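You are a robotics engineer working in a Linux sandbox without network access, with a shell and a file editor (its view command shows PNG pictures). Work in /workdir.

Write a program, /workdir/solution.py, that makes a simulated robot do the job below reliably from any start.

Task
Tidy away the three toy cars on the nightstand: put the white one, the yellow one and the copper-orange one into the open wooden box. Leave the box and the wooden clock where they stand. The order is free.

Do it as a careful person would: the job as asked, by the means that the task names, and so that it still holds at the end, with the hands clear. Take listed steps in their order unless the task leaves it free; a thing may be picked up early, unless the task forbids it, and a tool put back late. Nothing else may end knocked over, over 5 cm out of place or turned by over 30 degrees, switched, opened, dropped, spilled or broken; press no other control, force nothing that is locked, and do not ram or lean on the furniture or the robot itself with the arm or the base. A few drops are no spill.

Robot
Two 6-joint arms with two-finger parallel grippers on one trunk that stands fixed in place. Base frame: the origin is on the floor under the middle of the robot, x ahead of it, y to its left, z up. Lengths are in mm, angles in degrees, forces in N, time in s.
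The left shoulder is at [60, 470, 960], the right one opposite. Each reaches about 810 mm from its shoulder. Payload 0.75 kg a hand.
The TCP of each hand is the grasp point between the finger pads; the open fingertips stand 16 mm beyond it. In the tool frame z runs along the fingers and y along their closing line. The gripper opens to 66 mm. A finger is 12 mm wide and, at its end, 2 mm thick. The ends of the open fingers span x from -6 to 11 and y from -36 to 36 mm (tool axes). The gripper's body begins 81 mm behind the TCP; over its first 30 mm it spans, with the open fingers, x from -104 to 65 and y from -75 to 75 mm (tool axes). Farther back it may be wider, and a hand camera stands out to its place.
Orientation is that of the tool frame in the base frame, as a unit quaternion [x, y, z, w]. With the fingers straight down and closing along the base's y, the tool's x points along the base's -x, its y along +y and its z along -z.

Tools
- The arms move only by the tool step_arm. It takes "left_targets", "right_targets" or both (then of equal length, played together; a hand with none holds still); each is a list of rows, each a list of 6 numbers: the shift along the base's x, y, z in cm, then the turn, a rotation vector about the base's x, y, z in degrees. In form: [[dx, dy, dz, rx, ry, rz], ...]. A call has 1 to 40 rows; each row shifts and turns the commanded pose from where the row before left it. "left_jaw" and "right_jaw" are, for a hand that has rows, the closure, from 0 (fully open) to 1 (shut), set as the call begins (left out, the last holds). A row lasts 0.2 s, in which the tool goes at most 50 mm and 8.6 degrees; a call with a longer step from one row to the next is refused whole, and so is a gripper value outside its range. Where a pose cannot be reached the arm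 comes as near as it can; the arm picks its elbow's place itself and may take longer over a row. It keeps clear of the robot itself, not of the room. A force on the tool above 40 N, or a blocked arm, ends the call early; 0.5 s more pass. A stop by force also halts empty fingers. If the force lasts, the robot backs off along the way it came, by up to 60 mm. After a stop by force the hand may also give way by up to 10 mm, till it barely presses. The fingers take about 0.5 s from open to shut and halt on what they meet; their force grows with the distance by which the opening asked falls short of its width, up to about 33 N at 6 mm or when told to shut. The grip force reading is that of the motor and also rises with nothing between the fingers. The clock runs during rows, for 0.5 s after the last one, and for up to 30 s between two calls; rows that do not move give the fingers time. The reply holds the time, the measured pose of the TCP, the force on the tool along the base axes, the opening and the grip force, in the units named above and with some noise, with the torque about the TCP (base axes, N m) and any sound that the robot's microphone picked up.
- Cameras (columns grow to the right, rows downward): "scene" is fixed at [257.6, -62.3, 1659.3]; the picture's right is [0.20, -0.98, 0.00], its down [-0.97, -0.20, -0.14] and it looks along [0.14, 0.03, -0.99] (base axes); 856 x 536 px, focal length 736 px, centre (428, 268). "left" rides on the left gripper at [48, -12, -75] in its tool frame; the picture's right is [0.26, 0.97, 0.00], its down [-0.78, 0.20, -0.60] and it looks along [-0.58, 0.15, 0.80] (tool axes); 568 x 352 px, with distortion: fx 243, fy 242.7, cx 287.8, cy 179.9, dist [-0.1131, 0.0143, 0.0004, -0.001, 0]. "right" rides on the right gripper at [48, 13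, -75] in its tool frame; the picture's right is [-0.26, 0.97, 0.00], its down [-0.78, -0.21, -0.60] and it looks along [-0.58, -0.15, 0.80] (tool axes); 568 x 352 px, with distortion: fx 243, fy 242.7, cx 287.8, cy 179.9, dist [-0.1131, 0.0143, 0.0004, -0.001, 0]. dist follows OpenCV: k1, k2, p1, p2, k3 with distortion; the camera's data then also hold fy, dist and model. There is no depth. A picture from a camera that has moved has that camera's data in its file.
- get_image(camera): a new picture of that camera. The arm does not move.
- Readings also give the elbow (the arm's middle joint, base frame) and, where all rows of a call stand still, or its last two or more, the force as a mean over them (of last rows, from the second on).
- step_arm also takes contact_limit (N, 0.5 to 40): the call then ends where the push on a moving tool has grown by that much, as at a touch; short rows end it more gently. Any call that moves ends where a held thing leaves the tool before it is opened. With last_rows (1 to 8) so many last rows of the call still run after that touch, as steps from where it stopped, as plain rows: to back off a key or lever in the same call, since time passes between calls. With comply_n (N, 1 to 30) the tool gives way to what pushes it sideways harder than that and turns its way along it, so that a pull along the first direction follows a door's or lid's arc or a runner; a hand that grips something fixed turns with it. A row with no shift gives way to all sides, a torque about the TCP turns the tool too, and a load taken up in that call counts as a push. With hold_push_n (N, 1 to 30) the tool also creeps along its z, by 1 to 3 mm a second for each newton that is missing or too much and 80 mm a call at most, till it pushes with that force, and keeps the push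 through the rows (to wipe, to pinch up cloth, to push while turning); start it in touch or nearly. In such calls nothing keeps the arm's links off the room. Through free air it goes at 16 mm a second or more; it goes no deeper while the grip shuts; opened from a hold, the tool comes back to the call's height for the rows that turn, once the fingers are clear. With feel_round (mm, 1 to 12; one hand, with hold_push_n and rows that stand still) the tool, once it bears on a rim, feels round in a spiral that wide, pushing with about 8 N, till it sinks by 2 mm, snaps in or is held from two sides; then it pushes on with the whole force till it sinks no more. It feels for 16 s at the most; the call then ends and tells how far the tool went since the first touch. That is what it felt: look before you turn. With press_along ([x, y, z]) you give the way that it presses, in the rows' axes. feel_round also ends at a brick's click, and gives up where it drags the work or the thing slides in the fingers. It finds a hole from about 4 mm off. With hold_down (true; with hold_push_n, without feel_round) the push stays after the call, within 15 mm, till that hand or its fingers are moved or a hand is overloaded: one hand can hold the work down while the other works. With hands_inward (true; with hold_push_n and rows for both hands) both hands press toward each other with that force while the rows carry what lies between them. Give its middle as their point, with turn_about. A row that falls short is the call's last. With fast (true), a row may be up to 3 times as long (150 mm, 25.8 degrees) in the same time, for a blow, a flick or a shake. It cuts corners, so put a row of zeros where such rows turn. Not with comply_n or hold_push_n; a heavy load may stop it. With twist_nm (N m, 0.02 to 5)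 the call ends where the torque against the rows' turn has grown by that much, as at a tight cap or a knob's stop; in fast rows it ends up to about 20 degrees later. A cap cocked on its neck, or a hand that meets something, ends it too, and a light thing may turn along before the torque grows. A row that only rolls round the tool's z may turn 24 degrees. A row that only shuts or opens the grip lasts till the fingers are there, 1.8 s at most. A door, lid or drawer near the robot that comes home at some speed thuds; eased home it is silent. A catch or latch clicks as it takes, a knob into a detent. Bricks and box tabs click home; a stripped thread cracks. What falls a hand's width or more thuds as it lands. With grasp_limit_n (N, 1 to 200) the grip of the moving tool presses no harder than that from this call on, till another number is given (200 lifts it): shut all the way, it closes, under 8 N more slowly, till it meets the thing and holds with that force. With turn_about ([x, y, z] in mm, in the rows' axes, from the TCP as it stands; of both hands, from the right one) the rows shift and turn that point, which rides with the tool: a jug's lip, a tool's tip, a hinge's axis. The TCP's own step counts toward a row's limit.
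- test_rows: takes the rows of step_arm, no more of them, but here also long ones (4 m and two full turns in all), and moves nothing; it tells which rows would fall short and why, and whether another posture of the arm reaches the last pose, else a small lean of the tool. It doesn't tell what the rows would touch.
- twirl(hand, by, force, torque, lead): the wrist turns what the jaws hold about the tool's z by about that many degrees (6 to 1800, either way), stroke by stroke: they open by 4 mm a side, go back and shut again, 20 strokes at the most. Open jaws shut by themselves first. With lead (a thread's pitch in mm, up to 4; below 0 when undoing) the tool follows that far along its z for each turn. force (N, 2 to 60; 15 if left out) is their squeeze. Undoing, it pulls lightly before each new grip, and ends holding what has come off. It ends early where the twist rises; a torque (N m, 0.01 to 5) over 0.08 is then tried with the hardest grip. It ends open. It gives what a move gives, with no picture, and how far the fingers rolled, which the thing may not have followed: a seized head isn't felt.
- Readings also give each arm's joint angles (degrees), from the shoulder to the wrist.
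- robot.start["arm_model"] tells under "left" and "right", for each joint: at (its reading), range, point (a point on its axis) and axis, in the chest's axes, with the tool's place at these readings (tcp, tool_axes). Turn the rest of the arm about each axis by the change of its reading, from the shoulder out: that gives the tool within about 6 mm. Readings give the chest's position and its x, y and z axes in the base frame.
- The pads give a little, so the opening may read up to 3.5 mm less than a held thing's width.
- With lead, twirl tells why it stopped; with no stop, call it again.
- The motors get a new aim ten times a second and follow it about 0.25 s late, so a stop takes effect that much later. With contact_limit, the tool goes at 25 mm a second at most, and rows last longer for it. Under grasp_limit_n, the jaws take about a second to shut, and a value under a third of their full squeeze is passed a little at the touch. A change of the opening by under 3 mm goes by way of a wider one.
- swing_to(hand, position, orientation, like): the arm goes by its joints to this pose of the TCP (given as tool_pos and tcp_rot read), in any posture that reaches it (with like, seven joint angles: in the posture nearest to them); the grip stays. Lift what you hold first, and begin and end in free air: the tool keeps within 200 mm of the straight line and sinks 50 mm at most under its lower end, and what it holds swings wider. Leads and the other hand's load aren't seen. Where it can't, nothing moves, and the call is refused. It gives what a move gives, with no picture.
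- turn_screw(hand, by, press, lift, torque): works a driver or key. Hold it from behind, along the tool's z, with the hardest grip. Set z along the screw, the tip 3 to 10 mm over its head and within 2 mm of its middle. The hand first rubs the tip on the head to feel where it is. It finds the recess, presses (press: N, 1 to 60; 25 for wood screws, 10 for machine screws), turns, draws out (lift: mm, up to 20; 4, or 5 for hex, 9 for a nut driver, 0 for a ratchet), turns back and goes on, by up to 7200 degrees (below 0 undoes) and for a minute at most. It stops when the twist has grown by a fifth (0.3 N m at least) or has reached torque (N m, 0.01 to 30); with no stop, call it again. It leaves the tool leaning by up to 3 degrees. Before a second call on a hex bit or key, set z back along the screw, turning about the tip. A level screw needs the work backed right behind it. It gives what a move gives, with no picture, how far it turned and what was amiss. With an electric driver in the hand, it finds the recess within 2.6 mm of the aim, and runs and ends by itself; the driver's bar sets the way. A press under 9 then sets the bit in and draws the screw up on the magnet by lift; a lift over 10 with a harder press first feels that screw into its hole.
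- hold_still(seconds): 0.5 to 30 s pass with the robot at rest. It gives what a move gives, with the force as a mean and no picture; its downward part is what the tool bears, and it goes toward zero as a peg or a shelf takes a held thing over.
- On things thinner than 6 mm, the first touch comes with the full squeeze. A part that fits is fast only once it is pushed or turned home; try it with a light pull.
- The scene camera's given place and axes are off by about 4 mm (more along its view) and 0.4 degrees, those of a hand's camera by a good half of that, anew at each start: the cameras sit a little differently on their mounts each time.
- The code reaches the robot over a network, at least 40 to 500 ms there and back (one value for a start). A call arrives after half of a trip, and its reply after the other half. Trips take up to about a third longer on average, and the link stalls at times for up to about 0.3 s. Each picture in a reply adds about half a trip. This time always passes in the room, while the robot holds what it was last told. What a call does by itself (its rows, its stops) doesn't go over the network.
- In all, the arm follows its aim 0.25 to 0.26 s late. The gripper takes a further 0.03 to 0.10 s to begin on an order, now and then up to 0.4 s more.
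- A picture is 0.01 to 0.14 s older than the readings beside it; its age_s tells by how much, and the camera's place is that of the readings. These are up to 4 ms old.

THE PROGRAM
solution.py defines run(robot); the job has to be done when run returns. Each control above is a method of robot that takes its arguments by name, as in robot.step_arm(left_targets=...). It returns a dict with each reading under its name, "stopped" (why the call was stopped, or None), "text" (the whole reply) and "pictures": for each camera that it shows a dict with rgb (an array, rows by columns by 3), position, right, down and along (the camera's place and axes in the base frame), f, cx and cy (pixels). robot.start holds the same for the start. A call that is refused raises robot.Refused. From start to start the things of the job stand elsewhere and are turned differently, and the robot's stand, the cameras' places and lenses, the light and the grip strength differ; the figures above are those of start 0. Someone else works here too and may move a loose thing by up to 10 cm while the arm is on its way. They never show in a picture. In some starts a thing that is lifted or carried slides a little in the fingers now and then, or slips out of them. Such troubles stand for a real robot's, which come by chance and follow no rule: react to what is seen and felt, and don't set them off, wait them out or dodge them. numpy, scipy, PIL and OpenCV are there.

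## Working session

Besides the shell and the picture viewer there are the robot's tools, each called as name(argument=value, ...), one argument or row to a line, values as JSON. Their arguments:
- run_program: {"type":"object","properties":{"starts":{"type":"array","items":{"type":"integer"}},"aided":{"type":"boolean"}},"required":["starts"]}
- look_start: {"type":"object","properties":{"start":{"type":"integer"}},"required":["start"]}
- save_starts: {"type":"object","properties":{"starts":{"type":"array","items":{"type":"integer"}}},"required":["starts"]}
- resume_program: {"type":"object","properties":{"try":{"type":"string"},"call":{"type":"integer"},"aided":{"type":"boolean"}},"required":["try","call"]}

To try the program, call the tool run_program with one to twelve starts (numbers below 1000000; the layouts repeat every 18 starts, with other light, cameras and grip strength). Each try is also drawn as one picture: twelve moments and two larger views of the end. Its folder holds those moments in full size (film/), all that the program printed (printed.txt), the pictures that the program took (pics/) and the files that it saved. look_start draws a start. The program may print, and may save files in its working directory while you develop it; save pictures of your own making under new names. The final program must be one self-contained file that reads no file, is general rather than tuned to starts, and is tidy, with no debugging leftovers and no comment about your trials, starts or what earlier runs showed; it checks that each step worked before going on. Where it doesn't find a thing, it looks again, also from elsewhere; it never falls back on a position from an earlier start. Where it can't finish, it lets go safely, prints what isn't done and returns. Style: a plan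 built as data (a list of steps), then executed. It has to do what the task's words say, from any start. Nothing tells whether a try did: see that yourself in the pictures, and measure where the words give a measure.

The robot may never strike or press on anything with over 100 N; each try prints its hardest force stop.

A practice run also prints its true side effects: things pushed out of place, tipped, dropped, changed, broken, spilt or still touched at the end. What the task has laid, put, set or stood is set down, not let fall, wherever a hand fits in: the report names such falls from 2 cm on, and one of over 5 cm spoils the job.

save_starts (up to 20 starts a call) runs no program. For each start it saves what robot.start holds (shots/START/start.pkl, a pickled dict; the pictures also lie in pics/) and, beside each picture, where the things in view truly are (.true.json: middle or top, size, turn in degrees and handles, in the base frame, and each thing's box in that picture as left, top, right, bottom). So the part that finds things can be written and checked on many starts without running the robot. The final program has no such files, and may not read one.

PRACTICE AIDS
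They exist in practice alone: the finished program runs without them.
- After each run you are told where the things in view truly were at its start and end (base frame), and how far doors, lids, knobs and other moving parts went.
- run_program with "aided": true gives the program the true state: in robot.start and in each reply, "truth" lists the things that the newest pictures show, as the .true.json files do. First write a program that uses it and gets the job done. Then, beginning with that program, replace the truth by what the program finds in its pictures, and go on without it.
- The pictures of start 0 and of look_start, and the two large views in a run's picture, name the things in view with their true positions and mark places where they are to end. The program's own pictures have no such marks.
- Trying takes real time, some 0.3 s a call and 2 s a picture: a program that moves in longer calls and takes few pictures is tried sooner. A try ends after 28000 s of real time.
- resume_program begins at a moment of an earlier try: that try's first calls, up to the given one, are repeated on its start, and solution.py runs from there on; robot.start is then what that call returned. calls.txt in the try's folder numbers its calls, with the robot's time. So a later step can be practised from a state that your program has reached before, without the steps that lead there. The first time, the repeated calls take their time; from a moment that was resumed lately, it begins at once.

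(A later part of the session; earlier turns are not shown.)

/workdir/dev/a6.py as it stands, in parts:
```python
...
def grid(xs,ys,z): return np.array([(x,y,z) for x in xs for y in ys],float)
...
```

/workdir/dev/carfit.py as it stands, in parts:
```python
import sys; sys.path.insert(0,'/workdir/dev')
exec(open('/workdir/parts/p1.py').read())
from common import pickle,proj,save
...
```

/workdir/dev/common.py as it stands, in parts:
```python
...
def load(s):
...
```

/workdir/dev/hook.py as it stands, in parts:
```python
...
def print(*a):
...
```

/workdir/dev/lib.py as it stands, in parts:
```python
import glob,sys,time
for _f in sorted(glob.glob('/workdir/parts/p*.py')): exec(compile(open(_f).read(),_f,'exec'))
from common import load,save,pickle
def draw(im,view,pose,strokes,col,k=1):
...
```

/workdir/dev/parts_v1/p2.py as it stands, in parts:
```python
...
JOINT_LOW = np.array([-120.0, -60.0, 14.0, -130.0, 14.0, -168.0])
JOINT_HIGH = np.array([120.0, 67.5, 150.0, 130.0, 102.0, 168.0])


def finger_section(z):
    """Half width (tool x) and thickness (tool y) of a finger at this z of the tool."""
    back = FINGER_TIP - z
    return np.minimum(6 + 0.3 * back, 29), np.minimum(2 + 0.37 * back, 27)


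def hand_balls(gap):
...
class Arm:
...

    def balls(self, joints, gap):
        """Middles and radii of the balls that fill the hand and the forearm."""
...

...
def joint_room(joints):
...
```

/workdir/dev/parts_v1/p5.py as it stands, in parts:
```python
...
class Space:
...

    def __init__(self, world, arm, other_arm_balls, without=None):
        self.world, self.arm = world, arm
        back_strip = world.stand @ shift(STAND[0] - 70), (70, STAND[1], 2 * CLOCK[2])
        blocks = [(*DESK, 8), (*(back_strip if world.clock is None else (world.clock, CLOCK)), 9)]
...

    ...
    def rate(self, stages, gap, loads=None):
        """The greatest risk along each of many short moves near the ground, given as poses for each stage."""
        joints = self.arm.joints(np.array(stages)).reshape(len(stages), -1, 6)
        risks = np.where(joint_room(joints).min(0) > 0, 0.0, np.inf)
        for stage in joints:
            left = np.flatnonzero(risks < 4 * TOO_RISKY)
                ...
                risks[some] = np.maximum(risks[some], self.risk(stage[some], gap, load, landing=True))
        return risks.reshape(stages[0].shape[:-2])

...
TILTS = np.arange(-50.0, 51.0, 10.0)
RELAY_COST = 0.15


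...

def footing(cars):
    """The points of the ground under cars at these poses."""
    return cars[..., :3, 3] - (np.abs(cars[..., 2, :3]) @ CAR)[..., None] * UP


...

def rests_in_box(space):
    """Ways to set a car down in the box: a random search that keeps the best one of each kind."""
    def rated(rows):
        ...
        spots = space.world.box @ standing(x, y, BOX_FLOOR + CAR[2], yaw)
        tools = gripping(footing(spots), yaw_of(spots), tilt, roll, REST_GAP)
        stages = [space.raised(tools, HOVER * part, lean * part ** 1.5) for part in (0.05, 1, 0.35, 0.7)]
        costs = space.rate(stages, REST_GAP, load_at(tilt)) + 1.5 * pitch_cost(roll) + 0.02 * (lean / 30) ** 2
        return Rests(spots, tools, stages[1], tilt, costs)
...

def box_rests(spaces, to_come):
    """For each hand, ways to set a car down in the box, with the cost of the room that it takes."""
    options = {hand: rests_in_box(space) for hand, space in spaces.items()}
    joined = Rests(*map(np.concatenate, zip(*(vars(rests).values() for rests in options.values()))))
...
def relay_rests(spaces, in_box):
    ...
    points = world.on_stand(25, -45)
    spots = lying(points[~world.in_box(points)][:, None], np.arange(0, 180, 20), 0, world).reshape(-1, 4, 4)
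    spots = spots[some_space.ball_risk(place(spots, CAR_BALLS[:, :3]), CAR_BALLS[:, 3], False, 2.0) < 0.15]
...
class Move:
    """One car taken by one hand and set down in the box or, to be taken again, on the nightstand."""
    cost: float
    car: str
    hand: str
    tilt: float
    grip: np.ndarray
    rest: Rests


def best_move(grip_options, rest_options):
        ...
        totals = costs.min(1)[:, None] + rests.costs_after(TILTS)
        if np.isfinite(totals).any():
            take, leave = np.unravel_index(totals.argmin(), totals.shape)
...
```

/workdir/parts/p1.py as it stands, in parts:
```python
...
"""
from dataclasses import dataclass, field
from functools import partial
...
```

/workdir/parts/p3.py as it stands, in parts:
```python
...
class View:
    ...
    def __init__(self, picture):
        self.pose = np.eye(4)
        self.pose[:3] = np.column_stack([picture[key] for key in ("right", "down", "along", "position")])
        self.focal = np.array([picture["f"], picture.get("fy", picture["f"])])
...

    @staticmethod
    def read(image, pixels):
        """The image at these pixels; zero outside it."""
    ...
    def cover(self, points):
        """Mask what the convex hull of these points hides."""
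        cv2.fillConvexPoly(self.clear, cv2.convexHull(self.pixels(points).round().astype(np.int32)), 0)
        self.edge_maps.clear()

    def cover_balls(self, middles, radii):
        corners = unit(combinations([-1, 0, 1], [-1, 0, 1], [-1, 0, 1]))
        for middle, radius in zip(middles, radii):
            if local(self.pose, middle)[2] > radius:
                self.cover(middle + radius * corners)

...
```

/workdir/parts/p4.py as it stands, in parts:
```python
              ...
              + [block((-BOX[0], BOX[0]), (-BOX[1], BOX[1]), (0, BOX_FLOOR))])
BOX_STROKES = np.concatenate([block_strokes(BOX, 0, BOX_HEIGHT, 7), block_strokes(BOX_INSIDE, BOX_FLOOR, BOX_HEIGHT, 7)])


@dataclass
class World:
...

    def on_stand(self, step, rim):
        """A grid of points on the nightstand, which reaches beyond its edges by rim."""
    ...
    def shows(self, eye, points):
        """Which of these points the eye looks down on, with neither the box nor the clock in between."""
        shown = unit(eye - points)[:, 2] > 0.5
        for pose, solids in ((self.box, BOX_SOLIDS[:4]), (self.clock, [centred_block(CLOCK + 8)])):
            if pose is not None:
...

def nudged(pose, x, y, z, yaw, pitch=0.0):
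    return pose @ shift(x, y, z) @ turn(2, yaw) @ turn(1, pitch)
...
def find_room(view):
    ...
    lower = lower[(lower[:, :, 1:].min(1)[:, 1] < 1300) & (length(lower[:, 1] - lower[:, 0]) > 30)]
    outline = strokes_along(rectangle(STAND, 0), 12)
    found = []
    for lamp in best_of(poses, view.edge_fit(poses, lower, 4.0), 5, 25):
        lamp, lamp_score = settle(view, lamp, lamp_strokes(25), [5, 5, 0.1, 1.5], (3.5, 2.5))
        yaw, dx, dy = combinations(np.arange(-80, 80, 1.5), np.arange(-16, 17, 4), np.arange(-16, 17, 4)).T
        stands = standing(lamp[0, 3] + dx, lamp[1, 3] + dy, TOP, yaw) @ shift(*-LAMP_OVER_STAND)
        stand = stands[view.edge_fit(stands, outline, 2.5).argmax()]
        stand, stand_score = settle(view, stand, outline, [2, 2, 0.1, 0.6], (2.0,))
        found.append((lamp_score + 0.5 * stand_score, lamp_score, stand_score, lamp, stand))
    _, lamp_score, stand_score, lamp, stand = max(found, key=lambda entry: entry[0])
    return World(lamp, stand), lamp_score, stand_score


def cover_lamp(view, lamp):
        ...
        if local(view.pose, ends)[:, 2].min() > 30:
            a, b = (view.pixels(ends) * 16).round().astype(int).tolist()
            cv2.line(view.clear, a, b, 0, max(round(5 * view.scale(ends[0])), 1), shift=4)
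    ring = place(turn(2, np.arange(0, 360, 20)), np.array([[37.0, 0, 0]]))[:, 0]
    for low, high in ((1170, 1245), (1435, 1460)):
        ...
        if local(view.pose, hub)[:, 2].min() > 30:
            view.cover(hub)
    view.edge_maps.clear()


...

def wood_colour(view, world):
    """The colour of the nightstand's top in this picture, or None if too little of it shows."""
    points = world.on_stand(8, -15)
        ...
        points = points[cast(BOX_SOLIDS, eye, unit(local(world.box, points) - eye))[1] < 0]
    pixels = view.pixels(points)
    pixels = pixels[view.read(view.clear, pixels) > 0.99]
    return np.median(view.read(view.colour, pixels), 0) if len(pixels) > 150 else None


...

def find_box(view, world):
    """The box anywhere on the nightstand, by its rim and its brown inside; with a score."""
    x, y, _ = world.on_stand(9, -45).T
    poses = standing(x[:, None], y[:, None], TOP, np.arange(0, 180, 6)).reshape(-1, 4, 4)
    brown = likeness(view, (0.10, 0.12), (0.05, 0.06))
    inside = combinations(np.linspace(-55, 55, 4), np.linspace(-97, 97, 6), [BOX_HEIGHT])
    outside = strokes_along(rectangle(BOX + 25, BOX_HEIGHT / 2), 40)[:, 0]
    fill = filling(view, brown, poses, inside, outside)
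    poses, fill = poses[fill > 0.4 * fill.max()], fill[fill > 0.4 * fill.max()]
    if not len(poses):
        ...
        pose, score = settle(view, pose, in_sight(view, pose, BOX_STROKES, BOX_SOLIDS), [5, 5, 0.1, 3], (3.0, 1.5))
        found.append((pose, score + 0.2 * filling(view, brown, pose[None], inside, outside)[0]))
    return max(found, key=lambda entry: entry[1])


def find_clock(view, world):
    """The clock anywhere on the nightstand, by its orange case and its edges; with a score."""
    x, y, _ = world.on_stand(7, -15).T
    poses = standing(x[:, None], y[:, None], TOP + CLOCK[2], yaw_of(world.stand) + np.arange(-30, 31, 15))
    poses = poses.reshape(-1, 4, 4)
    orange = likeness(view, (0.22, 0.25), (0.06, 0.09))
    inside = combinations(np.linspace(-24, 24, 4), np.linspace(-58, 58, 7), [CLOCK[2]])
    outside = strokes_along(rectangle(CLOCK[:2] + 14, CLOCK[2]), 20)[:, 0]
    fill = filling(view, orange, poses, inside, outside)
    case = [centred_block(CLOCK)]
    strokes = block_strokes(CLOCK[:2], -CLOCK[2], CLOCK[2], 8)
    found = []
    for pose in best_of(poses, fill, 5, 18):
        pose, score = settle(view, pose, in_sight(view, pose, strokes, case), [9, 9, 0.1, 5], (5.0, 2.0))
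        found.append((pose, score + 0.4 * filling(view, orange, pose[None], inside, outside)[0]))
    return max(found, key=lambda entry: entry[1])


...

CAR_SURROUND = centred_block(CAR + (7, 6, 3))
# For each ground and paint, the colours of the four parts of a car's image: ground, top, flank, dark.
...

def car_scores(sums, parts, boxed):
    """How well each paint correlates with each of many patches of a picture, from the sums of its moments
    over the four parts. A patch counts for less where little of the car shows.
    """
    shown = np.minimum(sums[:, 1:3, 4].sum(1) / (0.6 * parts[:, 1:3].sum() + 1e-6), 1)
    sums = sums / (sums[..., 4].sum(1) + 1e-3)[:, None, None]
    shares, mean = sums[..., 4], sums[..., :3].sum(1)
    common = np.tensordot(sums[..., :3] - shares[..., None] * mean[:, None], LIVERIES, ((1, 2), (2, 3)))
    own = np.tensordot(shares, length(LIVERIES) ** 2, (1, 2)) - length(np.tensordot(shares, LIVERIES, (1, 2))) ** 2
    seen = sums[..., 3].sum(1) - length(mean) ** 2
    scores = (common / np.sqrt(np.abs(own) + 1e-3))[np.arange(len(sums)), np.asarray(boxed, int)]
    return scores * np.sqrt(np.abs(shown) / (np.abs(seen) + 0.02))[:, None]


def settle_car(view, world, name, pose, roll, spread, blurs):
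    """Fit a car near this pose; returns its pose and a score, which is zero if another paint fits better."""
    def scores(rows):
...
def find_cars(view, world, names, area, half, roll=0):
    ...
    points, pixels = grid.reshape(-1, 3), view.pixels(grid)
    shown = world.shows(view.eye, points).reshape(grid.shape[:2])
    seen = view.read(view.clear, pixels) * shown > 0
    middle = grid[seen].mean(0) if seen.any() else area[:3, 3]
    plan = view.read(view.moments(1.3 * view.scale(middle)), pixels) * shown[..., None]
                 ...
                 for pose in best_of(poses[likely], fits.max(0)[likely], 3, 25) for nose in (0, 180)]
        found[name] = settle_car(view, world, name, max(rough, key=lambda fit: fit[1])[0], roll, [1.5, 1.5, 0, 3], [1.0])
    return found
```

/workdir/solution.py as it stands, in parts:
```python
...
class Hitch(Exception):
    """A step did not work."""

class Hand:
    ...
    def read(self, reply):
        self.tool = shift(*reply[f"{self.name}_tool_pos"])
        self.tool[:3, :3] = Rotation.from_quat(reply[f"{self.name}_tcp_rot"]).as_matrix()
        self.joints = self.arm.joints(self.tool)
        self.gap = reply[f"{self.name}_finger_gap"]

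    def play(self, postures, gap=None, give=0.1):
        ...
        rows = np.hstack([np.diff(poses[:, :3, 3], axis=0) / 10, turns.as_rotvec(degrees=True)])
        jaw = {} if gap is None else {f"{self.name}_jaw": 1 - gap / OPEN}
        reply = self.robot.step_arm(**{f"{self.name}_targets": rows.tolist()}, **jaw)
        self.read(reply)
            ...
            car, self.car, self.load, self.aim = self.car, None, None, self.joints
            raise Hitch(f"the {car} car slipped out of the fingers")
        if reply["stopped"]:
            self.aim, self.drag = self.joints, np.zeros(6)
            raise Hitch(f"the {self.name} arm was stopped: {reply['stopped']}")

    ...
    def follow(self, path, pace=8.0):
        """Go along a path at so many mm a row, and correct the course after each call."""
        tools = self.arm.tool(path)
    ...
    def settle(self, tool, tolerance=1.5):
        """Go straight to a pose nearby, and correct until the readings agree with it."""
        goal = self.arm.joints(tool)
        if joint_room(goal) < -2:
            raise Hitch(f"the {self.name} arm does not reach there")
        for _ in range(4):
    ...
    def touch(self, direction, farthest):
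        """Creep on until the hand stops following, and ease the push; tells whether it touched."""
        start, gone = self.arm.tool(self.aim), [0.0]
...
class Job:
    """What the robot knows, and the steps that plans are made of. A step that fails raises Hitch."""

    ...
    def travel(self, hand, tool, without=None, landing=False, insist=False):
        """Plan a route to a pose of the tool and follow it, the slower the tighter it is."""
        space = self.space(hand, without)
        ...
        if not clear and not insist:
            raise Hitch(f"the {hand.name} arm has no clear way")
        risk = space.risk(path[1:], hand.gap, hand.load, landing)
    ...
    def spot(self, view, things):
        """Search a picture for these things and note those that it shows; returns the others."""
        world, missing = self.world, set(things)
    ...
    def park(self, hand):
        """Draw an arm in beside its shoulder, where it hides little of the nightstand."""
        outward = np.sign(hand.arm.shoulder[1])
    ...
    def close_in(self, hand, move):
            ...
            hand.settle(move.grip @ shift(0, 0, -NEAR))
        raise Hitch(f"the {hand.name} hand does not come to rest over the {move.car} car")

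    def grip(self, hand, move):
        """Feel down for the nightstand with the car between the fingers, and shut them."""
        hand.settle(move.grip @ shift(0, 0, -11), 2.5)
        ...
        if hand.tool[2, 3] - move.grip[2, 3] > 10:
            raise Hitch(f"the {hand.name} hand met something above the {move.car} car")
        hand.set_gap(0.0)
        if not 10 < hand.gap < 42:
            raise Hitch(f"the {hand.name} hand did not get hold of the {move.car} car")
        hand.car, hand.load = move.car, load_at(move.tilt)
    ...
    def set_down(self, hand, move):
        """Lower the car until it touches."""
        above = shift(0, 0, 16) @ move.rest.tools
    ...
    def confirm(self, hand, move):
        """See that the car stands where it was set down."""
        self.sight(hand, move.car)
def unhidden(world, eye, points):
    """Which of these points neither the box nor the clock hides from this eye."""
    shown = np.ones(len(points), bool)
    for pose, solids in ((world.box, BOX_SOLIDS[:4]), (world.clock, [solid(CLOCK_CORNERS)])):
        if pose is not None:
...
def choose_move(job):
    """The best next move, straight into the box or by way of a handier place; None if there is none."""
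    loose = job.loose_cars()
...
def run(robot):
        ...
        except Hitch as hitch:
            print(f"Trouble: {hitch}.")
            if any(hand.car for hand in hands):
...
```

```bash
cd /workdir && python - <<'EOF'
p='parts/p4.py'; s=open(p).read()
a=s.index('def car_scores'); b=s.index('def settle_car')
s=s[:a]+'''def car_scores(sums, parts, boxed):
    """How well each paint correlates with each of many patches of a picture, from the sums of its moments
    over the four parts. A patch counts for less where it is faint or partly hidden.
    """
    shown = np.maximum(sums[..., 4].sum(1), 1e-3)[:, None, None]
    shares, colours = sums[..., 4] / shown[:, 0], sums[..., :3] / shown
    mean = colours.sum(1)
    common = np.tensordot(colours - shares[..., None] * mean[:, None], LIVERIES, ((1, 2), (2, 3)))
    own = np.tensordot(shares, length(LIVERIES) ** 2, (1, 2)) - length(np.tensordot(shares, LIVERIES, (1, 2))) ** 2
    seen = sums[..., 3].sum(1)[:, None, None] / shown - length(mean)[:, None, None] ** 2
    own = np.maximum(own, 0.05)
    scores = common / np.sqrt(own * np.maximum(seen, 0.75 * own)) * np.minimum(shown / (0.8 * parts.sum()), 1) ** 0.45
    return scores[np.arange(len(sums)), np.asarray(boxed, int)]


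'''+s[b:]
open(p,'w').write(s)
EOF
cd dev; export OMP_NUM_THREADS=1 OPENBLAS_NUM_THREADS=1; cat > t4.py <<'EOF'
from tcars import *
cv2.setNumThreads(1)
log=runlog(sys.argv[1])
for i,(n,kw,r) in enumerate(log):
    if n!='get_image' or kw['camera']=='scene' or i>170: continue
    v,w,T=runview(log,i); B=[t for t in T if 'box' in t['name']]
    out=f"{i} {kw['step'][:8]:8}"
    for d in ((0,0),(45,0),(0,45),(-45,0),(0,-45),(70,70),(-70,-70)):
        p=shift(*d)@w.box; st=in_sight(v,p,BOX_STROKES,BOX_SOLIDS); mid=place(p,st.mean(1)); ok=(v.read(v.clear,v.pixels(mid))>.9)&(local(v.pose,mid)[:,2]>20)
        if ok.sum()<10: out+='   -   '; continue
        t0=time.time(); q,sc=settle(v,p,st[ok],[6,6,2,2],(3.,1.5,.8)); 
        out+=f" | {ok.mean():.2f} {sc:.2f}"
        if d==(0,0): out+=f" {(q[:2,3]-B[0]['centre'][:2]).round(0) if B else ''} z{q[2,3]-TOP:.0f} y{wrap(yaw_of(q)-B[0]['yaw'],180) if B else 0:.0f} t{time.time()-t0:.1f}"
    print(out)
EOF
python t4.py 6
```

```text
12 close_in | 0.04 0.25 [-3. -0.] z2 y1 t0.3 | 0.05 0.08 | 0.18 0.02   -      -    | 0.23 0.06   -   
14 close_in   -      -    | 0.12 0.01   -      -    | 0.20 0.04   -   
16 close_in   -      -    | 0.12 0.01   -      -    | 0.20 0.04   -   
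29 aim_at_b | 0.54 0.24 [-1. -1.] z2 y0 t0.2 | 0.38 0.08 | 0.53 0.13 | 0.50 0.07 | 0.57 0.13 | 0.32 0.05 | 0.33 0.08
45 confirm  | 0.54 0.21 [-0. -0.] z2 y-0 t0.3 | 0.43 0.13 | 0.57 0.14 | 0.64 0.08 | 0.52 0.07 | 0.35 0.07 | 0.43 0.07
52 close_in | 0.04 0.43 [ 15. -25.] z-4 y5 t0.1 | 0.04 0.41 | 0.05 0.05 | 0.08 0.10   -    | 0.11 0.08   -   
54 close_in   -      -      -      -      -    | 0.07 0.03   -   
77 confirm  | 0.08 0.38 [11. -2.] z-2 y6 t0.2 | 0.12 0.10 | 0.18 0.10 | 0.07 0.39 | 0.05 0.07 | 0.42 0.07 | 0.04 0.10
85 close_in | 0.27 0.34 [-1. -1.] z-4 y-0 t0.2 | 0.25 0.12 | 0.45 0.13 | 0.18 0.33 | 0.09 0.21 | 0.42 0.08 | 0.08 0.12
88 close_in | 0.12 0.44 [ 6. -4.] z-3 y3 t0.3 | 0.19 0.08 | 0.31 0.11 | 0.06 0.27 | 0.05 0.22 | 0.38 0.05   -   
100 aim_at_b | 0.45 0.17 [-1. -3.] z-0 y1 t0.3 | 0.52 0.09 | 0.50 0.11 | 0.45 0.10 | 0.42 0.09 | 0.55 0.08 | 0.30 0.05
112 confirm  | 0.45 0.19 [-3. -1.] z0 y0 t0.2 | 0.64 0.06 | 0.46 0.11 | 0.40 0.09 | 0.44 0.06 | 0.57 0.06 | 0.24 0.07
121 look     | 0.51 0.35 [-3. -7.] z-1 y-0 t0.2 | 0.71 0.15 | 0.44 0.10 | 0.50 0.21 | 0.59 0.12 | 0.62 0.06 | 0.58 0.05
128 close_in | 0.22 0.31 [-3. -4.] z-2 y1 t0.2 | 0.38 0.10 | 0.12 0.30 | 0.12 0.19 | 0.36 0.14 | 0.25 0.05 | 0.17 0.08
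130 close_in | 0.12 0.34 [-0. -4.] z1 y1 t0.2 | 0.21 0.10 | 0.05 0.27 | 0.06 0.23 | 0.17 0.16 | 0.17 0.04 | 0.06 0.11
145 aim_at_b | 0.38 0.19 [ 3. -3.] z1 y0 t0.3 | 0.25 0.21 | 0.51 0.11 | 0.42 0.08 | 0.34 0.11 | 0.49 0.08 | 0.26 0.08
160 confirm  | 0.46 0.23 [ 1. -3.] z0 y0 t0.3 | 0.42 0.13 | 0.53 0.12 | 0.55 0.10 | 0.36 0.15 | 0.57 0.08 | 0.48 0.10
169 look     | 0.50 0.35 [-3. -7.] z0 y-0 t0.2 | 0.71 0.13 | 0.44 0.08 | 0.50 0.23 | 0.59 0.13 | 0.62 0.07 | 0.56 0.07
```

```bash
cd /workdir/dev; export OMP_NUM_THREADS=1 OPENBLAS_NUM_THREADS=1; python pics.py 6 29 45 100 145 160 128
```

```text
(no output)
```

View /workdir/dev/z.png

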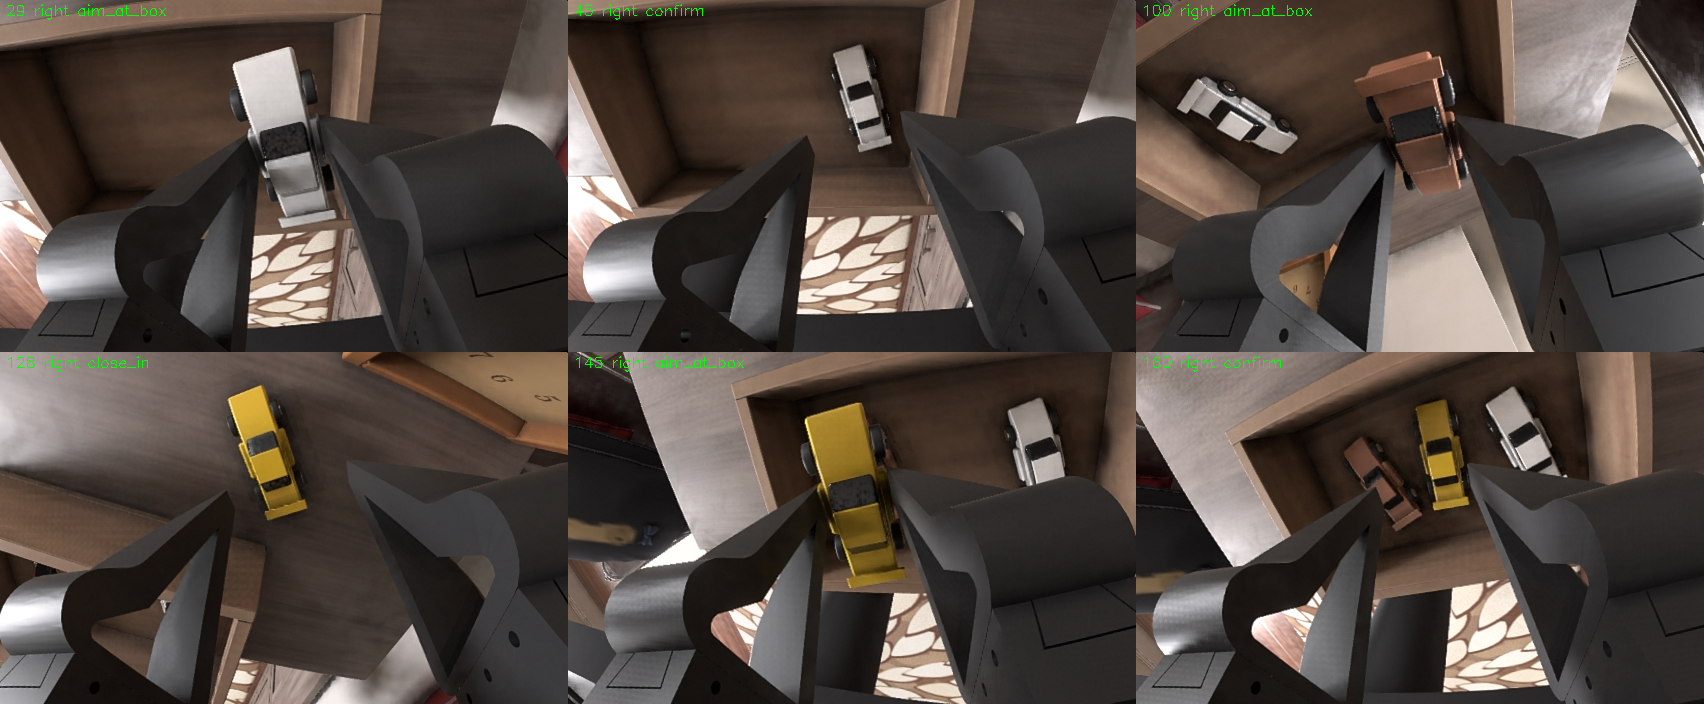

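```bash
cd /workdir/dev; export OMP_NUM_THREADS=1 OPENBLAS_NUM_THREADS=1; cat > t4.py <<'EOF'
from tcars import *
cv2.setNumThreads(1)
log=runlog(sys.argv[1])
for i,(n,kw,r) in enumerate(log):
    if n!='get_image' or kw['camera']=='scene' or i>170: continue
    v,w,T=runview(log,i); B=[t for t in T if 'box' in t['name']]
    H=kw['hands'][kw['camera']]
    if H['car']: v.cover(place(H['tool']@H['load'],combinations(*[(-h-3,h+3) for h in CAR])))
    out=f"{i} {kw['step'][:8]:8} wood {v.wood.round(2)}"; t0=time.time()
    q,sc=find_box(v,w)
    if q is not None: out+=f" {sc:.2f} {(q[:2,3]-w.box[:2,3]).round(0)} y{wrap(yaw_of(q)-yaw_of(w.box),180):.0f} t{time.time()-t0:.1f}"
    brown=likeness(v,(0.10,0.12),(0.05,0.06)); inside = combinations(np.linspace(-55, 55, 4), np.linspace(-97, 97, 6), [BOX_HEIGHT]);outside = strokes_along(rectangle(BOX + 25, BOX_HEIGHT / 2), 40)[:, 0]
    pose,score=settle(v,w.box,in_sight(v,w.box,BOX_STROKES,BOX_SOLIDS),[6,6,2,2],(3.,1.5)); f=filling(v,brown,pose[None],inside,outside)[0]
    print(out,f'local {score:.2f} + fill {f:.2f} = {score+.2*f:.2f}')
EOF
python t4.py 6
```

```text
12 close_in wood [4.69 0.13 0.07] 0.05 [-13.  80.] y62 t4.1 local 0.01 + fill -0.02 = 0.00
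14 close_in wood [4.79 0.13 0.07] 0.03 [ 72. 212.] y-53 t2.9 local 0.00 + fill -0.02 = -0.00
16 close_in wood [4.79 0.13 0.07] 0.02 [ 93. 239.] y63 t2.0 local 0.00 + fill -0.02 = -0.00
29 aim_at_b wood [4.11 0.18 0.11] 0.13 [1. 1.] y0 t1.7 local 0.12 + fill 0.26 = 0.17
45 confirm  wood [4.14 0.17 0.1 ] 0.14 [1. 1.] y-0 t1.8 local 0.11 + fill 0.25 = 0.16
52 close_in wood [4.72 0.1  0.07] 0.04 [ 40. 217.] y6 t2.0 local 0.01 + fill -0.21 = -0.03
54 close_in wood [4.8  0.09 0.07] 0.02 [ 70. 225.] y14 t1.9 local 0.00 + fill 0.00 = 0.00
77 confirm  wood [4.82 0.09 0.06] 0.08 [-14.  77.] y77 t2.1 local 0.03 + fill 0.16 = 0.06
85 close_in wood [4.67 0.14 0.08] 0.11 [-4. 63.] y-0 t1.8 local 0.09 + fill 0.27 = 0.15
88 close_in wood [4.67 0.13 0.07] 0.08 [-1. 57.] y-3 t1.8 local 0.04 + fill -0.10 = 0.02
100 aim_at_b wood [4.9  0.09 0.04] 0.11 [ 10. -85.] y1 t2.1 local 0.06 + fill 0.15 = 0.09
112 confirm  wood [4.81 0.11 0.06] 0.05 [  5. -90.] y26 t2.0 local 0.07 + fill -0.02 = 0.07
121 look     wood [4.63 0.14 0.08] 0.25 [-7.  0.] y-0 t1.7 local 0.17 + fill 0.41 = 0.25
128 close_in wood [4.2  0.16 0.09] 0.10 [42. -7.] y7 t1.8 local 0.05 + fill -0.05 = 0.04
130 close_in wood [4.11 0.15 0.09] 0.09 [ 51. -16.] y15 t1.9 local 0.04 + fill -0.09 = 0.02
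145 aim_at_b wood [5.06 0.07 0.03] 0.02 [138.  10.] y-3 t2.0 local 0.06 + fill -0.21 = 0.01
160 confirm  wood [5.11 0.08 0.03] 0.09 [  39. -192.] y1 t2.3 local 0.09 + fill -0.12 = 0.07
169 look     wood [4.64 0.14 0.08] 0.24 [-7.  0.] y-0 t1.6 local 0.17 + fill 0.36 = 0.24
```

```bash
cd /workdir && python - <<'EOF'
def sub(p,*pairs):
    s=open(p).read()
    for a,b in pairs:
        assert s.count(a)==1,(p,a,s.count(a))
        s=s.replace(a,b)
    open(p,'w').write(s)

sub('parts/p2.py',
('''JOINT_HIGH = np.array([120.0, 67.5, 150.0, 130.0, 102.0, 168.0])
''','''JOINT_HIGH = np.array([120.0, 67.5, 150.0, 130.0, 102.0, 168.0])

# Degrees by which each joint trails its command: by friction, and for each unit of load by more
# friction and by sag. The loads follow from how far out the elbow, the wrist and the hand are.
FRICTION = np.array([0.15, 0.42, 0.40, 0.15, 0.18, 0.2])
LOAD_FRICTION = np.array([0, 0.22, 0, 0, 0, 0])
LOAD_SAG = np.array([0, 0.41, 0.17, 0, 0.27, 0])
LOAD_LEVERS = np.array([[0, 0.5, -1, 0, 0, 0], [0, 0.25, 0.5, 0, -1, 0], [0, 0.25, 0.5, 0, 1, 0]]) / 100
'''),
('''    def balls(self, joints, gap):''','''    def command(self, joints, drag):
        """The poses to ask for, so that the soft joints come to these angles; drag is the way each last moved."""
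        forearm, tool = self.links(joints)
        masses = np.stack([forearm @ shift(-FOREARM), forearm, tool @ shift(0, 0, -110)], -3)[..., :3, 3]
        loads = ((masses - self.shoulder) @ turn(2, joints[..., 0])[..., :3, :1])[..., 0] @ LOAD_LEVERS
        return self.tool(joints + (FRICTION + LOAD_FRICTION * loads) * drag - LOAD_SAG * loads)

    def balls(self, joints, gap):'''))

sub('parts/p3.py',
('''astype(np.int32)), 0)
        self.edge_maps.clear()
''','''astype(np.int32)), 0)
        self.edge_maps, self.moment_maps = {}, {}

    def cover_line(self, ends, width):
        a, b = (self.pixels(ends) * 16).round().astype(int).tolist()
        cv2.line(self.clear, a, b, 0, max(round(width * self.scale(ends[0])), 1), shift=4)
        self.edge_maps, self.moment_maps = {}, {}
'''),
('''    @staticmethod
    def read''','''    def sees(self, points):
        return (self.read(self.clear, self.pixels(points)) > 0.99) & (local(self.pose, points)[..., 2] > 20)

    @staticmethod
    def read'''))

sub('parts/p4.py',
('''            a, b = (view.pixels(ends) * 16).round().astype(int).tolist()
            cv2.line(view.clear, a, b, 0, max(round(5 * view.scale(ends[0])), 1), shift=4)
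''','''            view.cover_line(ends, 5)
'''),
('''            view.cover(hub)
    view.edge_maps.clear()
''','''            view.cover(hub)
'''),
('''        """Which of these points the eye looks down on, with neither the box nor the clock in between."""
        shown = unit(eye - points)[:, 2] > 0.5
''','''        """Which of these points neither the box nor the clock hides from this eye."""
        shown = np.ones(len(points), bool)
'''),
('''    def on_stand(self''','''    def parked(self, points, yaw):
        """The poses of a car that stands at these points."""
        return standing(points[..., 0], points[..., 1], self.ground(points) + CAR[2], yaw)

    def shift(self, offset):
        for name in ("lamp", "stand", "box", "clock"):
            if getattr(self, name) is not None:
                setattr(self, name, shift(*offset) @ getattr(self, name))
        self.cars = {name: shift(*offset) @ pose for name, pose in self.cars.items()}

    def move_box(self, pose):
        """Note a new pose of the box; the cars in it go along."""
        if self.box is not None:
            pose = pose @ turn(2, 180 * (pose[:3, 0] @ self.box[:3, 0] < 0))
            self.cars |= {name: pose @ inverse(self.box) @ self.cars[name] for name in self.boxed_cars()}
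        self.box = pose

    def boxed_cars(self):
        return [name for name, pose in self.cars.items() if self.in_box(pose[:3, 3])]

    def on_stand(self'''),
('''    shown = world.shows(view.eye, points).reshape(grid.shape[:2])
    seen = view.read(view.clear, pixels) * shown > 0
''','''    shown = (world.shows(view.eye, points) & (unit(view.eye - points)[:, 2] > 0.4)).reshape(grid.shape[:2])
    seen = view.sees(grid) & shown
'''),
('''    pixels = view.pixels(points)
    pixels = pixels[view.read(view.clear, pixels) > 0.99]
''','''    pixels = view.pixels(points[view.sees(points)])
'''),
('''    outline = strokes_along(rectangle(STAND, 0), 12)
''','''    outline = strokes_along(rectangle(STAND, 0), 12)
'''),
('''combinations(np.arange(-80, 80, 1.5), np.arange(-16, 17, 4), np.arange(-16, 17, 4)).T
        stands = standing(lamp[0, 3] + dx, lamp[1, 3] + dy, TOP, yaw) @ shift(*-LAMP_OVER_STAND)
        stand = stands[view.edge_fit(stands, outline, 2.5).argmax()]
''','''combinations(np.arange(-45, 45, 1.5), np.arange(-16, 17, 4), np.arange(-16, 17, 4)).T
        yaw += np.degrees(np.arctan2(lamp[1, 3], lamp[0, 3]))
        stands = standing(lamp[0, 3] + dx, lamp[1, 3] + dy, TOP, yaw) @ shift(*-LAMP_OVER_STAND)
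        stand = stands[view.edge_fit(stands, outline[::2], 2.5).argmax()]
'''),
('''view.edge_fit(poses, lower, 4.0), 5, 25)''','''view.edge_fit(poses, lower, 4.0), 4, 25)'''),
('''        found.append((lamp_score + 0.5 * stand_score, lamp_score, stand_score, lamp, stand))
    _, lamp_score, stand_score, lamp, stand = max(found, key=lambda entry: entry[0])
    return World(lamp, stand), lamp_score, stand_score
''','''        found.append((World(lamp, stand), lamp_score + 0.5 * stand_score))
    return surest(found)
'''),
('''def nudged(''','''def surest(fits):
    """Of several fits, each of which ends in its score, the best."""
    return max(fits, key=lambda fit: fit[-1])


def nudged('''),
('''def find_box(view, world):
    """The box anywhere on the nightstand, by its rim and its brown inside; with a score."""
    x, y, _ = world.on_stand(9, -45).T
    poses = standing(x[:, None], y[:, None], TOP, np.arange(0, 180, 6)).reshape(-1, 4, 4)
''','''def find_box(view, world):
    """The box anywhere on the nightstand, by its rim and its brown inside; with a score."""
    x, y, _ = world.on_stand(10, -45).T
    poses = standing(x[:, None], y[:, None], TOP, np.arange(0, 180, 6)).reshape(-1, 4, 4)
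'''),
('''    fill = filling(view, brown, poses, inside, outside)
    poses, fill''','''    fill = filling(view, brown, poses, inside[::2], outside[::2])
    poses, fill'''),
('''        found.append((pose, score + 0.2 * filling(view, brown, pose[None], inside, outside)[0]))
    return max(found, key=lambda entry: entry[1])
''','''        found.append((pose, score + 0.2 * filling(view, brown, pose[None], inside, outside)[0]))
    return surest(found)


def settle_box(view, pose):
    """Fit the box near this pose from close by; returns its pose and the scores of the rims that are in view."""
    def shown(strokes):
        return strokes[view.sees(place(pose, strokes.mean(1)))]

    strokes = shown(in_sight(view, pose, BOX_STROKES, BOX_SOLIDS))
    if len(strokes) < 40:
        return pose, []
    pose, _ = settle(view, pose, strokes, [7, 7, 3, 2.5], (3.5, 1.8, 0.9))
    blur = 1.5 * view.scale(pose[:3, 3])
    return pose, [view.edge_fit(pose[None], rim, blur)[0] for rim in map(shown, BOX_RIMS) if len(rim) > 12]
'''),
('''        found.append((pose, score + 0.4 * filling(view, orange, pose[None], inside, outside)[0]))
    return max(found, key=lambda entry: entry[1])
''','''        found.append((pose, score + 0.4 * filling(view, orange, pose[None], inside, outside)[0]))
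    return surest(found)
'''),
('''BOX_FLOOR, BOX_HEIGHT, 7)])
''','''BOX_FLOOR, BOX_HEIGHT, 7)])
BOX_RIMS = [np.concatenate([strokes_along(np.roll(rectangle(half, BOX_HEIGHT), side, 0)[:2], 7, False)
                            for half in (BOX, BOX_INSIDE)]) for side in range(4)]
'''),
('''settle_car(view, world, name, max(rough, key=lambda fit: fit[1])[0], roll,''','''settle_car(view, world, name, surest(rough)[0], roll,'''),
('''    return found
''','''    return found


def seek_cars(view, world, names, area, half, upright=()):
    """The pose, roll and score of each of these cars that the picture shows. One that is not found on its
    wheels is sought on its sides and roof, unless it is known to be upright.
    """
    fits = {name: [] for name in names}
    for roll in (0, 90, 180, 270):
        sought = [name for name in names if not roll or (name not in upright and fits[name][0][-1] < SURE_CAR)]
        for name, (pose, score) in find_cars(view, world, sought, area, half, roll).items() if sought else ():
            fits[name].append((pose, roll, score - 0.06 * bool(roll)))
    return {name: surest(some) for name, some in fits.items() if surest(some)[-1] > SURE_CAR}
'''),
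('''CAR_SURROUND =''','''SURE_CAR = 0.45                              # the least score of a car that is found
CAR_SURROUND ='''))

sub('parts/p5.py',
('''    def __init__(self, world, arm, other_arm_balls, without=None):
        self.world, self.arm = world, arm
''','''    def __init__(self, world, arm, other_arm_balls, without=None, failures=()):
        self.world, self.arm, self.failures = world, arm, failures
'''),
('''        """The greatest risk along each of many short moves near the ground, given as poses for each stage."""''',
'''        """The greatest risk along each of many short moves near the ground, given as poses for each stage.

        A move counts as riskier if its first stage is near a posture that has failed.
        """'''),
('''        return risks.reshape(stages[0].shape[:-2])''','''        for failure in self.failures:
            risks += 0.25 * np.exp(-(length((joints[0] - failure) * MM_PER_DEGREE) / 60) ** 2)
        return risks.reshape(stages[0].shape[:-2])'''),
('''    """The points of the ground under cars at these poses."""
    return cars[..., :3, 3] - (np.abs(cars[..., 2, :3]) @ CAR)[..., None] * UP
''','''    """The points of the ground under cars at these poses."""
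    return cars[..., :3, 3] - CAR[2] * UP
'''),
('''def footing(cars):''','''def tilt_and_slide(load):
    """The tilt at which a held car is level, and how far along it is from where load_at has it."""
    tilt = np.degrees(np.arctan(-load[2, 0] / load[0, 0]))
    return tilt, local(load_at(tilt), load[:3, 3])[0]


def footing(cars):'''),
('''def rests_in_box(space):''','''def rests_in_box(space, slide):'''),
('''        tools = gripping(footing(spots), yaw_of(spots), tilt, roll, REST_GAP)
        stages''','''        tools = gripping(footing(spots @ shift(-slide)), yaw_of(spots), tilt, roll, REST_GAP)
        stages'''),
('''space.rate(stages, REST_GAP, load_at(tilt)) +''','''space.rate(stages, REST_GAP, load_at(tilt) @ shift(slide)) +'''),
('''def box_rests(spaces, to_come):''','''def box_rests(spaces, to_come, slide=0.0):'''),
('''rests_in_box(space) for hand''','''rests_in_box(space, slide) for hand'''),
('''lying(points[~world.in_box(points)][:, None], np.arange(0, 180, 20), 0, world)''','''world.parked(points[~world.in_box(points)][:, None], np.arange(0, 180, 20))'''),
('''    cost: float
    car: str
    hand: str
    tilt: float
    grip: np.ndarray
    rest: Rests
''','''    cost: float
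    car: str
    hand: str
    tilt: float
    grip: np.ndarray
    rest: Rests
'''),
('''        if np.isfinite(totals).any():''','''        if (totals < TOO_COSTLY).any():'''),
('''RELAY_COST = 0.15
''','''RELAY_COST, TOO_COSTLY = 0.15, 3.0
'''))
EOF
cat > parts/p6.py <<'EOF'
# ---------------------------------------------------------------- moving a hand

TOUCH_STEP = 3.0


class Hitch(Exception):
    """A step did not work."""


def turns_between(poses):
    """The rotation vector from each pose to the next."""
    return Rotation.from_matrix(poses[1:, :3, :3] @ np.swapaxes(poses[:-1, :3, :3], 1, 2)).as_rotvec(degrees=True)


class Hand:
    """Moves one arm along postures, and knows what it holds."""

    def __init__(self, robot, name):
        self.robot, self.name, self.arm = robot, name, Arm(name, robot.start)
        self.read(robot.start)
        self.aim = self.joints               # the posture that the last command was meant to give
        self.drag = np.zeros(6)              # from -1 to 1: the way in which each joint last moved
        self.car = self.load = None          # the name of a held car, and its pose in the tool's axes
        self.way_back = None                 # the move that puts a held car back where it was taken
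        self.goal = self.refuge = None       # poses of the tool: the one it is after, and one to draw back to
        self.failures = []                   # postures of the goals that it has given up
        self.own_view = View(robot.start["pictures"][name])      # its camera in the tool's axes
        self.own_view.pose = inverse(self.tool) @ self.own_view.pose
        cover_fingers(self.own_view, np.eye(4), OPEN)

    def read(self, reply):
        self.tool = shift(*reply[f"{self.name}_tool_pos"])
        self.tool[:3, :3] = Rotation.from_quat(reply[f"{self.name}_tcp_rot"]).as_matrix()
        self.joints = self.arm.joints(self.tool)
        self.gap = reply[f"{self.name}_finger_gap"]

    def play(self, postures, gap=None, give=0.1):
        """One call through these postures; a joint's friction turns round within give degrees."""
        postures, drags = np.array([self.aim, *postures]), [self.drag]
        for step in np.diff(postures, axis=0):
            drags.append(np.clip(drags[-1] + step / give, -1, 1))
        poses = self.arm.command(postures, np.array(drags))
        rows = np.hstack([np.diff(poses[:, :3, 3], axis=0) / 10, turns_between(poses)])
        pieces = 1 + np.maximum(length(rows[:, :3]) / 4.5, length(rows[:, 3:]) / 8).astype(int)
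        rows = np.repeat(rows / pieces[:, None], pieces, 0)
        jaw = {} if gap is None else {f"{self.name}_jaw": 1 - gap / OPEN}
        reply = self.robot.step_arm(**{f"{self.name}_targets": rows.tolist()}, **jaw)
        self.read(reply)
        self.aim, self.drag = postures[-1], drags[-1]
        if reply["stopped"]:
            self.aim, self.drag = self.joints, np.zeros(6)
            self.read(self.robot.hold_still(seconds=0.8))
        if self.car and self.gap < THINNEST_HOLD:
            car, self.car, self.load = self.car, None, None
            raise Hitch(f"the {car} car slipped out of the fingers")
        if reply["stopped"]:
            raise Hitch(f"the {self.name} arm was stopped: {reply['stopped']}")

    def set_gap(self, gap):
        self.play([self.aim] * 4, gap)

    def follow(self, path, pace=8.0):
        """Go along a path at so many mm a row, and correct the course after each call."""
        tools = self.arm.tool(path)
        ways = np.maximum(length(np.diff(path, axis=0) * MM_PER_DEGREE), apart(tools[1:], tools[:-1]))
        clock = np.cumsum([0, *np.maximum(ways / pace, length(turns_between(tools)) / 6)])
        ticks = np.linspace(0, clock[-1], int(clock[-1]) + 2)[1:]
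        postures = np.column_stack([np.interp(ticks, clock, joint) for joint in path.T])
        for some in np.array_split(postures, 1 + len(postures) // 13):
            self.play([*some, some[-1]])
            self.aim = self.joints
            if apart(self.tool, self.arm.tool(some[-1])) > 35:
                raise Hitch(f"the {self.name} arm does not follow its path")

    def settle(self, tool, tolerance=1.5):
        """Go straight to a pose nearby, and correct until the readings agree with it."""
        goal = self.arm.joints(tool)
        if joint_room(goal) < -2:
            raise Hitch(f"the {self.name} arm does not reach there")
        for _ in range(3):
            if apart(self.tool, tool) > tolerance or length(turns_between(np.array([self.tool, tool]))) > tolerance:
                self.follow(np.linspace(self.aim, goal, 8))
        if apart(self.tool, tool) > tolerance + 5:
            raise Hitch(f"something holds the {self.name} hand back")

    def touch(self, direction, farthest):
        """Creep on until the hand stops following, and ease the push; tells whether it touched."""
        start, gone = self.arm.tool(self.aim), [0.0]
        for way in np.arange(TOUCH_STEP, farthest + 2 * TOUCH_STEP, TOUCH_STEP):
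            self.play([self.arm.joints(shift(*(way * direction)) @ start)])
            gone.append((self.tool - start)[:3, 3] @ direction)
            if len(gone) > 2 and gone[-1] - gone[-3] < 0.9 * TOUCH_STEP:
                self.play([self.arm.joints(shift(*((gone[-1] - 1) * direction)) @ start)], give=np.inf)
                return True
        self.aim = self.joints
        return False


# ---------------------------------------------------------------- the steps

SURE_ROOM, SURE_BOX, SURE_CLOCK, SURE_RIM = 0.2, 0.17, 0.2, -1.0     # the least scores of a thing that is found
CLEAR_CAR = 0.6                              # the least score of a car that is found against expectation
MOST_DRIFT, MORE_DRIFT = 30.0, 12.0          # how far the scene camera may be off, and off from its last correction
NEAR = 24.0                                  # the last look at a car is from this far back
THINNEST_HOLD, THICKEST_HOLD = 12.0, 40.0


class Job:
    """What the robot knows, and the steps that plans are made of. A step that fails raises Hitch."""

    def __init__(self, robot):
        self.robot = robot
        self.hands = {name: Hand(robot, name) for name in ("left", "right")}
        self.world, self.room_known = None, False
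        self.drift, self.aligned = np.zeros(3), False        # the correction of the scene camera's place
        self.wood = {}                       # for each camera, the colour that the nightstand has in it
        self.done = set()                    # the cars that have been seen in the box
        self.missing = set()                 # the things that the last look did not show
        self.unseen = None                   # points of the nightstand, and for each the need to see it
        self.mirages = []                    # names and poses of cars that were not there at a closer look
        self.doubted_box = None              # a pose of the box that a close look did not bear out

    # -- helpers

    def space(self, hand, without=None):
        other, = (other for other in self.hands.values() if other is not hand)
        return Space(self.world, hand.arm, other.arm.bulk(other.joints), without or hand.car, hand.failures)

    def spaces(self, without=None):
        return {name: self.space(hand, without) for name, hand in self.hands.items()}

    def cars_to_come(self):
        """How many cars will need room in the box after the next one."""
        return len(PAINTS) - len(self.world.boxed_cars()) - 1

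    def travel(self, hand, tool, without=None, landing=False, insist=False):
        """Plan a route to a pose of the tool and follow it, the slower the tighter it is."""
        space = self.space(hand, without)
        path, clear = space.route(hand.aim, hand.arm.joints(tool), hand.gap, hand.load, landing)
        if not clear and not insist:
            raise Hitch(f"the {hand.name} arm has no clear way")
        hand.follow(path, 8 + 26 / (1 + space.risk(path[1:], hand.gap, hand.load, landing) / 0.03))

    def view(self, camera):
        """A new picture, with the arms and the pendant masked."""
        view = View(self.robot.get_image(camera=camera)["pictures"][camera])
        if camera == "scene":
            view.pose = shift(*self.drift) @ view.pose
        for hand in self.hands.values():
            if hand.name == camera:
                cover_fingers(view, view.pose @ inverse(hand.own_view.pose), hand.gap)
            else:
                view.cover_balls(*hand.arm.balls(hand.joints, hand.gap))
        if self.room_known:
            if camera == "scene":
                cover_lamp(view, self.world.lamp)
            view.wood = self.wood[camera] = wood_colour(view, self.world, self.wood.get(camera))
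        return view

    def align(self, expected, seen):
        """Take a small difference between the cameras as the scene camera's error, and shift everything by it."""
        offset = (seen - expected)[:3, 3] * (1, 1, 0)
        if length(self.drift + offset) < MOST_DRIFT and (length(offset) < MORE_DRIFT or not self.aligned):
            self.drift, self.aligned = self.drift + offset, True
            self.world.shift(offset)

    def note_car(self, name, pose, roll):
        self.world.cars[name], self.world.rolls[name] = pose, roll
        self.done = self.done | {name} if self.world.in_box(pose[:3, 3]) else self.done - {name}

    def spot(self, view, things):
        """Search a picture for these things and note those that it shows; returns the others."""
        world, missing = self.world, set(things)
        if "box" in things:
            pose, score = find_box(view, world)
            if score > SURE_BOX:
                world.move_box(pose)
                missing.remove("box")
        if "clock" in things:
            pose, score = find_clock(view, world)
            if score > SURE_CLOCK:
                world.clock = pose
                missing.remove("clock")
        names = [name for name in PAINTS if name in things]
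        for name, (pose, roll, score) in seek_cars(view, world, names, world.stand, STAND, self.done).items():
            unlikely = name in self.done and apart(pose, world.cars[name]) > 20
            unlikely |= any(other == name and apart(pose, mirage) < 25 for other, mirage in self.mirages)
            if score > CLEAR_CAR or not unlikely:
                self.note_car(name, pose, roll)
                missing.remove(name)
        return missing

    def sight(self, hand, name):
        """The pose and roll of a car as the hand's camera shows it near where it should be."""
        world, view = self.world, self.view(hand.name)
        found = seek_cars(view, world, [name], world.cars[name], (36, 36))
        if not found:
            self.mirages.append((name, world.cars[name]))
            raise Hitch(f"the {name} car is not where it should be")
        pose, roll, _ = found[name]
        return settle_car(view, world, name, pose, roll, [2, 2, 4, 1.5], [0.7])[0], roll

    def sight_load(self, hand, view):
        """See how the held car sits in the fingers, and mask it."""
        tool, roll = view.pose @ inverse(hand.own_view.pose), self.world.rolls[hand.car]
        pose, score = settle_car(view, self.world, hand.car, tool @ hand.load, roll, [9, 1, 4, 1, 12], (3.0, 1.5, 0.8))
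        if score > SURE_CAR:
            hand.load = inverse(tool) @ pose
        view.cover(place(tool @ hand.load, combinations(*[(-half - 2, half + 2) for half in CAR])))

    def sight_box(self, view):
        """See from close by where the box and the cars in it are."""
        world = self.world
        pose, rims = settle_box(view, world.box)
        if min(rims, default=0) < SURE_RIM and (self.doubted_box is None or apart(world.box, self.doubted_box) > 20):
            self.doubted_box = world.box
            raise Hitch("the box is not where it should be")
        self.align(world.box, pose)
        world.move_box(pose)
        for name in world.boxed_cars():
            pose, score = settle_car(view, world, name, world.cars[name], world.rolls[name], [4, 4, 0, 4], (2.0, 1.0))
            if score > CLEAR_CAR:
                world.cars[name] = pose

    # -- looking

    def find_room(self):
        self.room_known = False
        self.world, score = find_room(self.view("scene"))
        self.room_known = score > SURE_ROOM

    def park(self, hand):
        """Draw an arm in beside its shoulder, where it hides little of the nightstand."""
        outward = np.sign(hand.arm.shoulder[1])
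        postures = combinations(outward * np.arange(-20, 41, 10), (-15, -30), [125], [0], [75], (-90, 0, 90))
        middles, radii = hand.arm.balls(postures, OPEN)
        eye = np.array(self.robot.start["pictures"]["scene"]["position"])
        shadows = eye + (middles - eye) * ((eye[2] - TOP) / (eye[2] - middles[..., 2:]))
        hiding = expit((2 * radii - block_distance(local(self.world.stand, shadows), STAND)) / 15).mean(1)
        ways = length((postures - hand.aim) * MM_PER_DEGREE)
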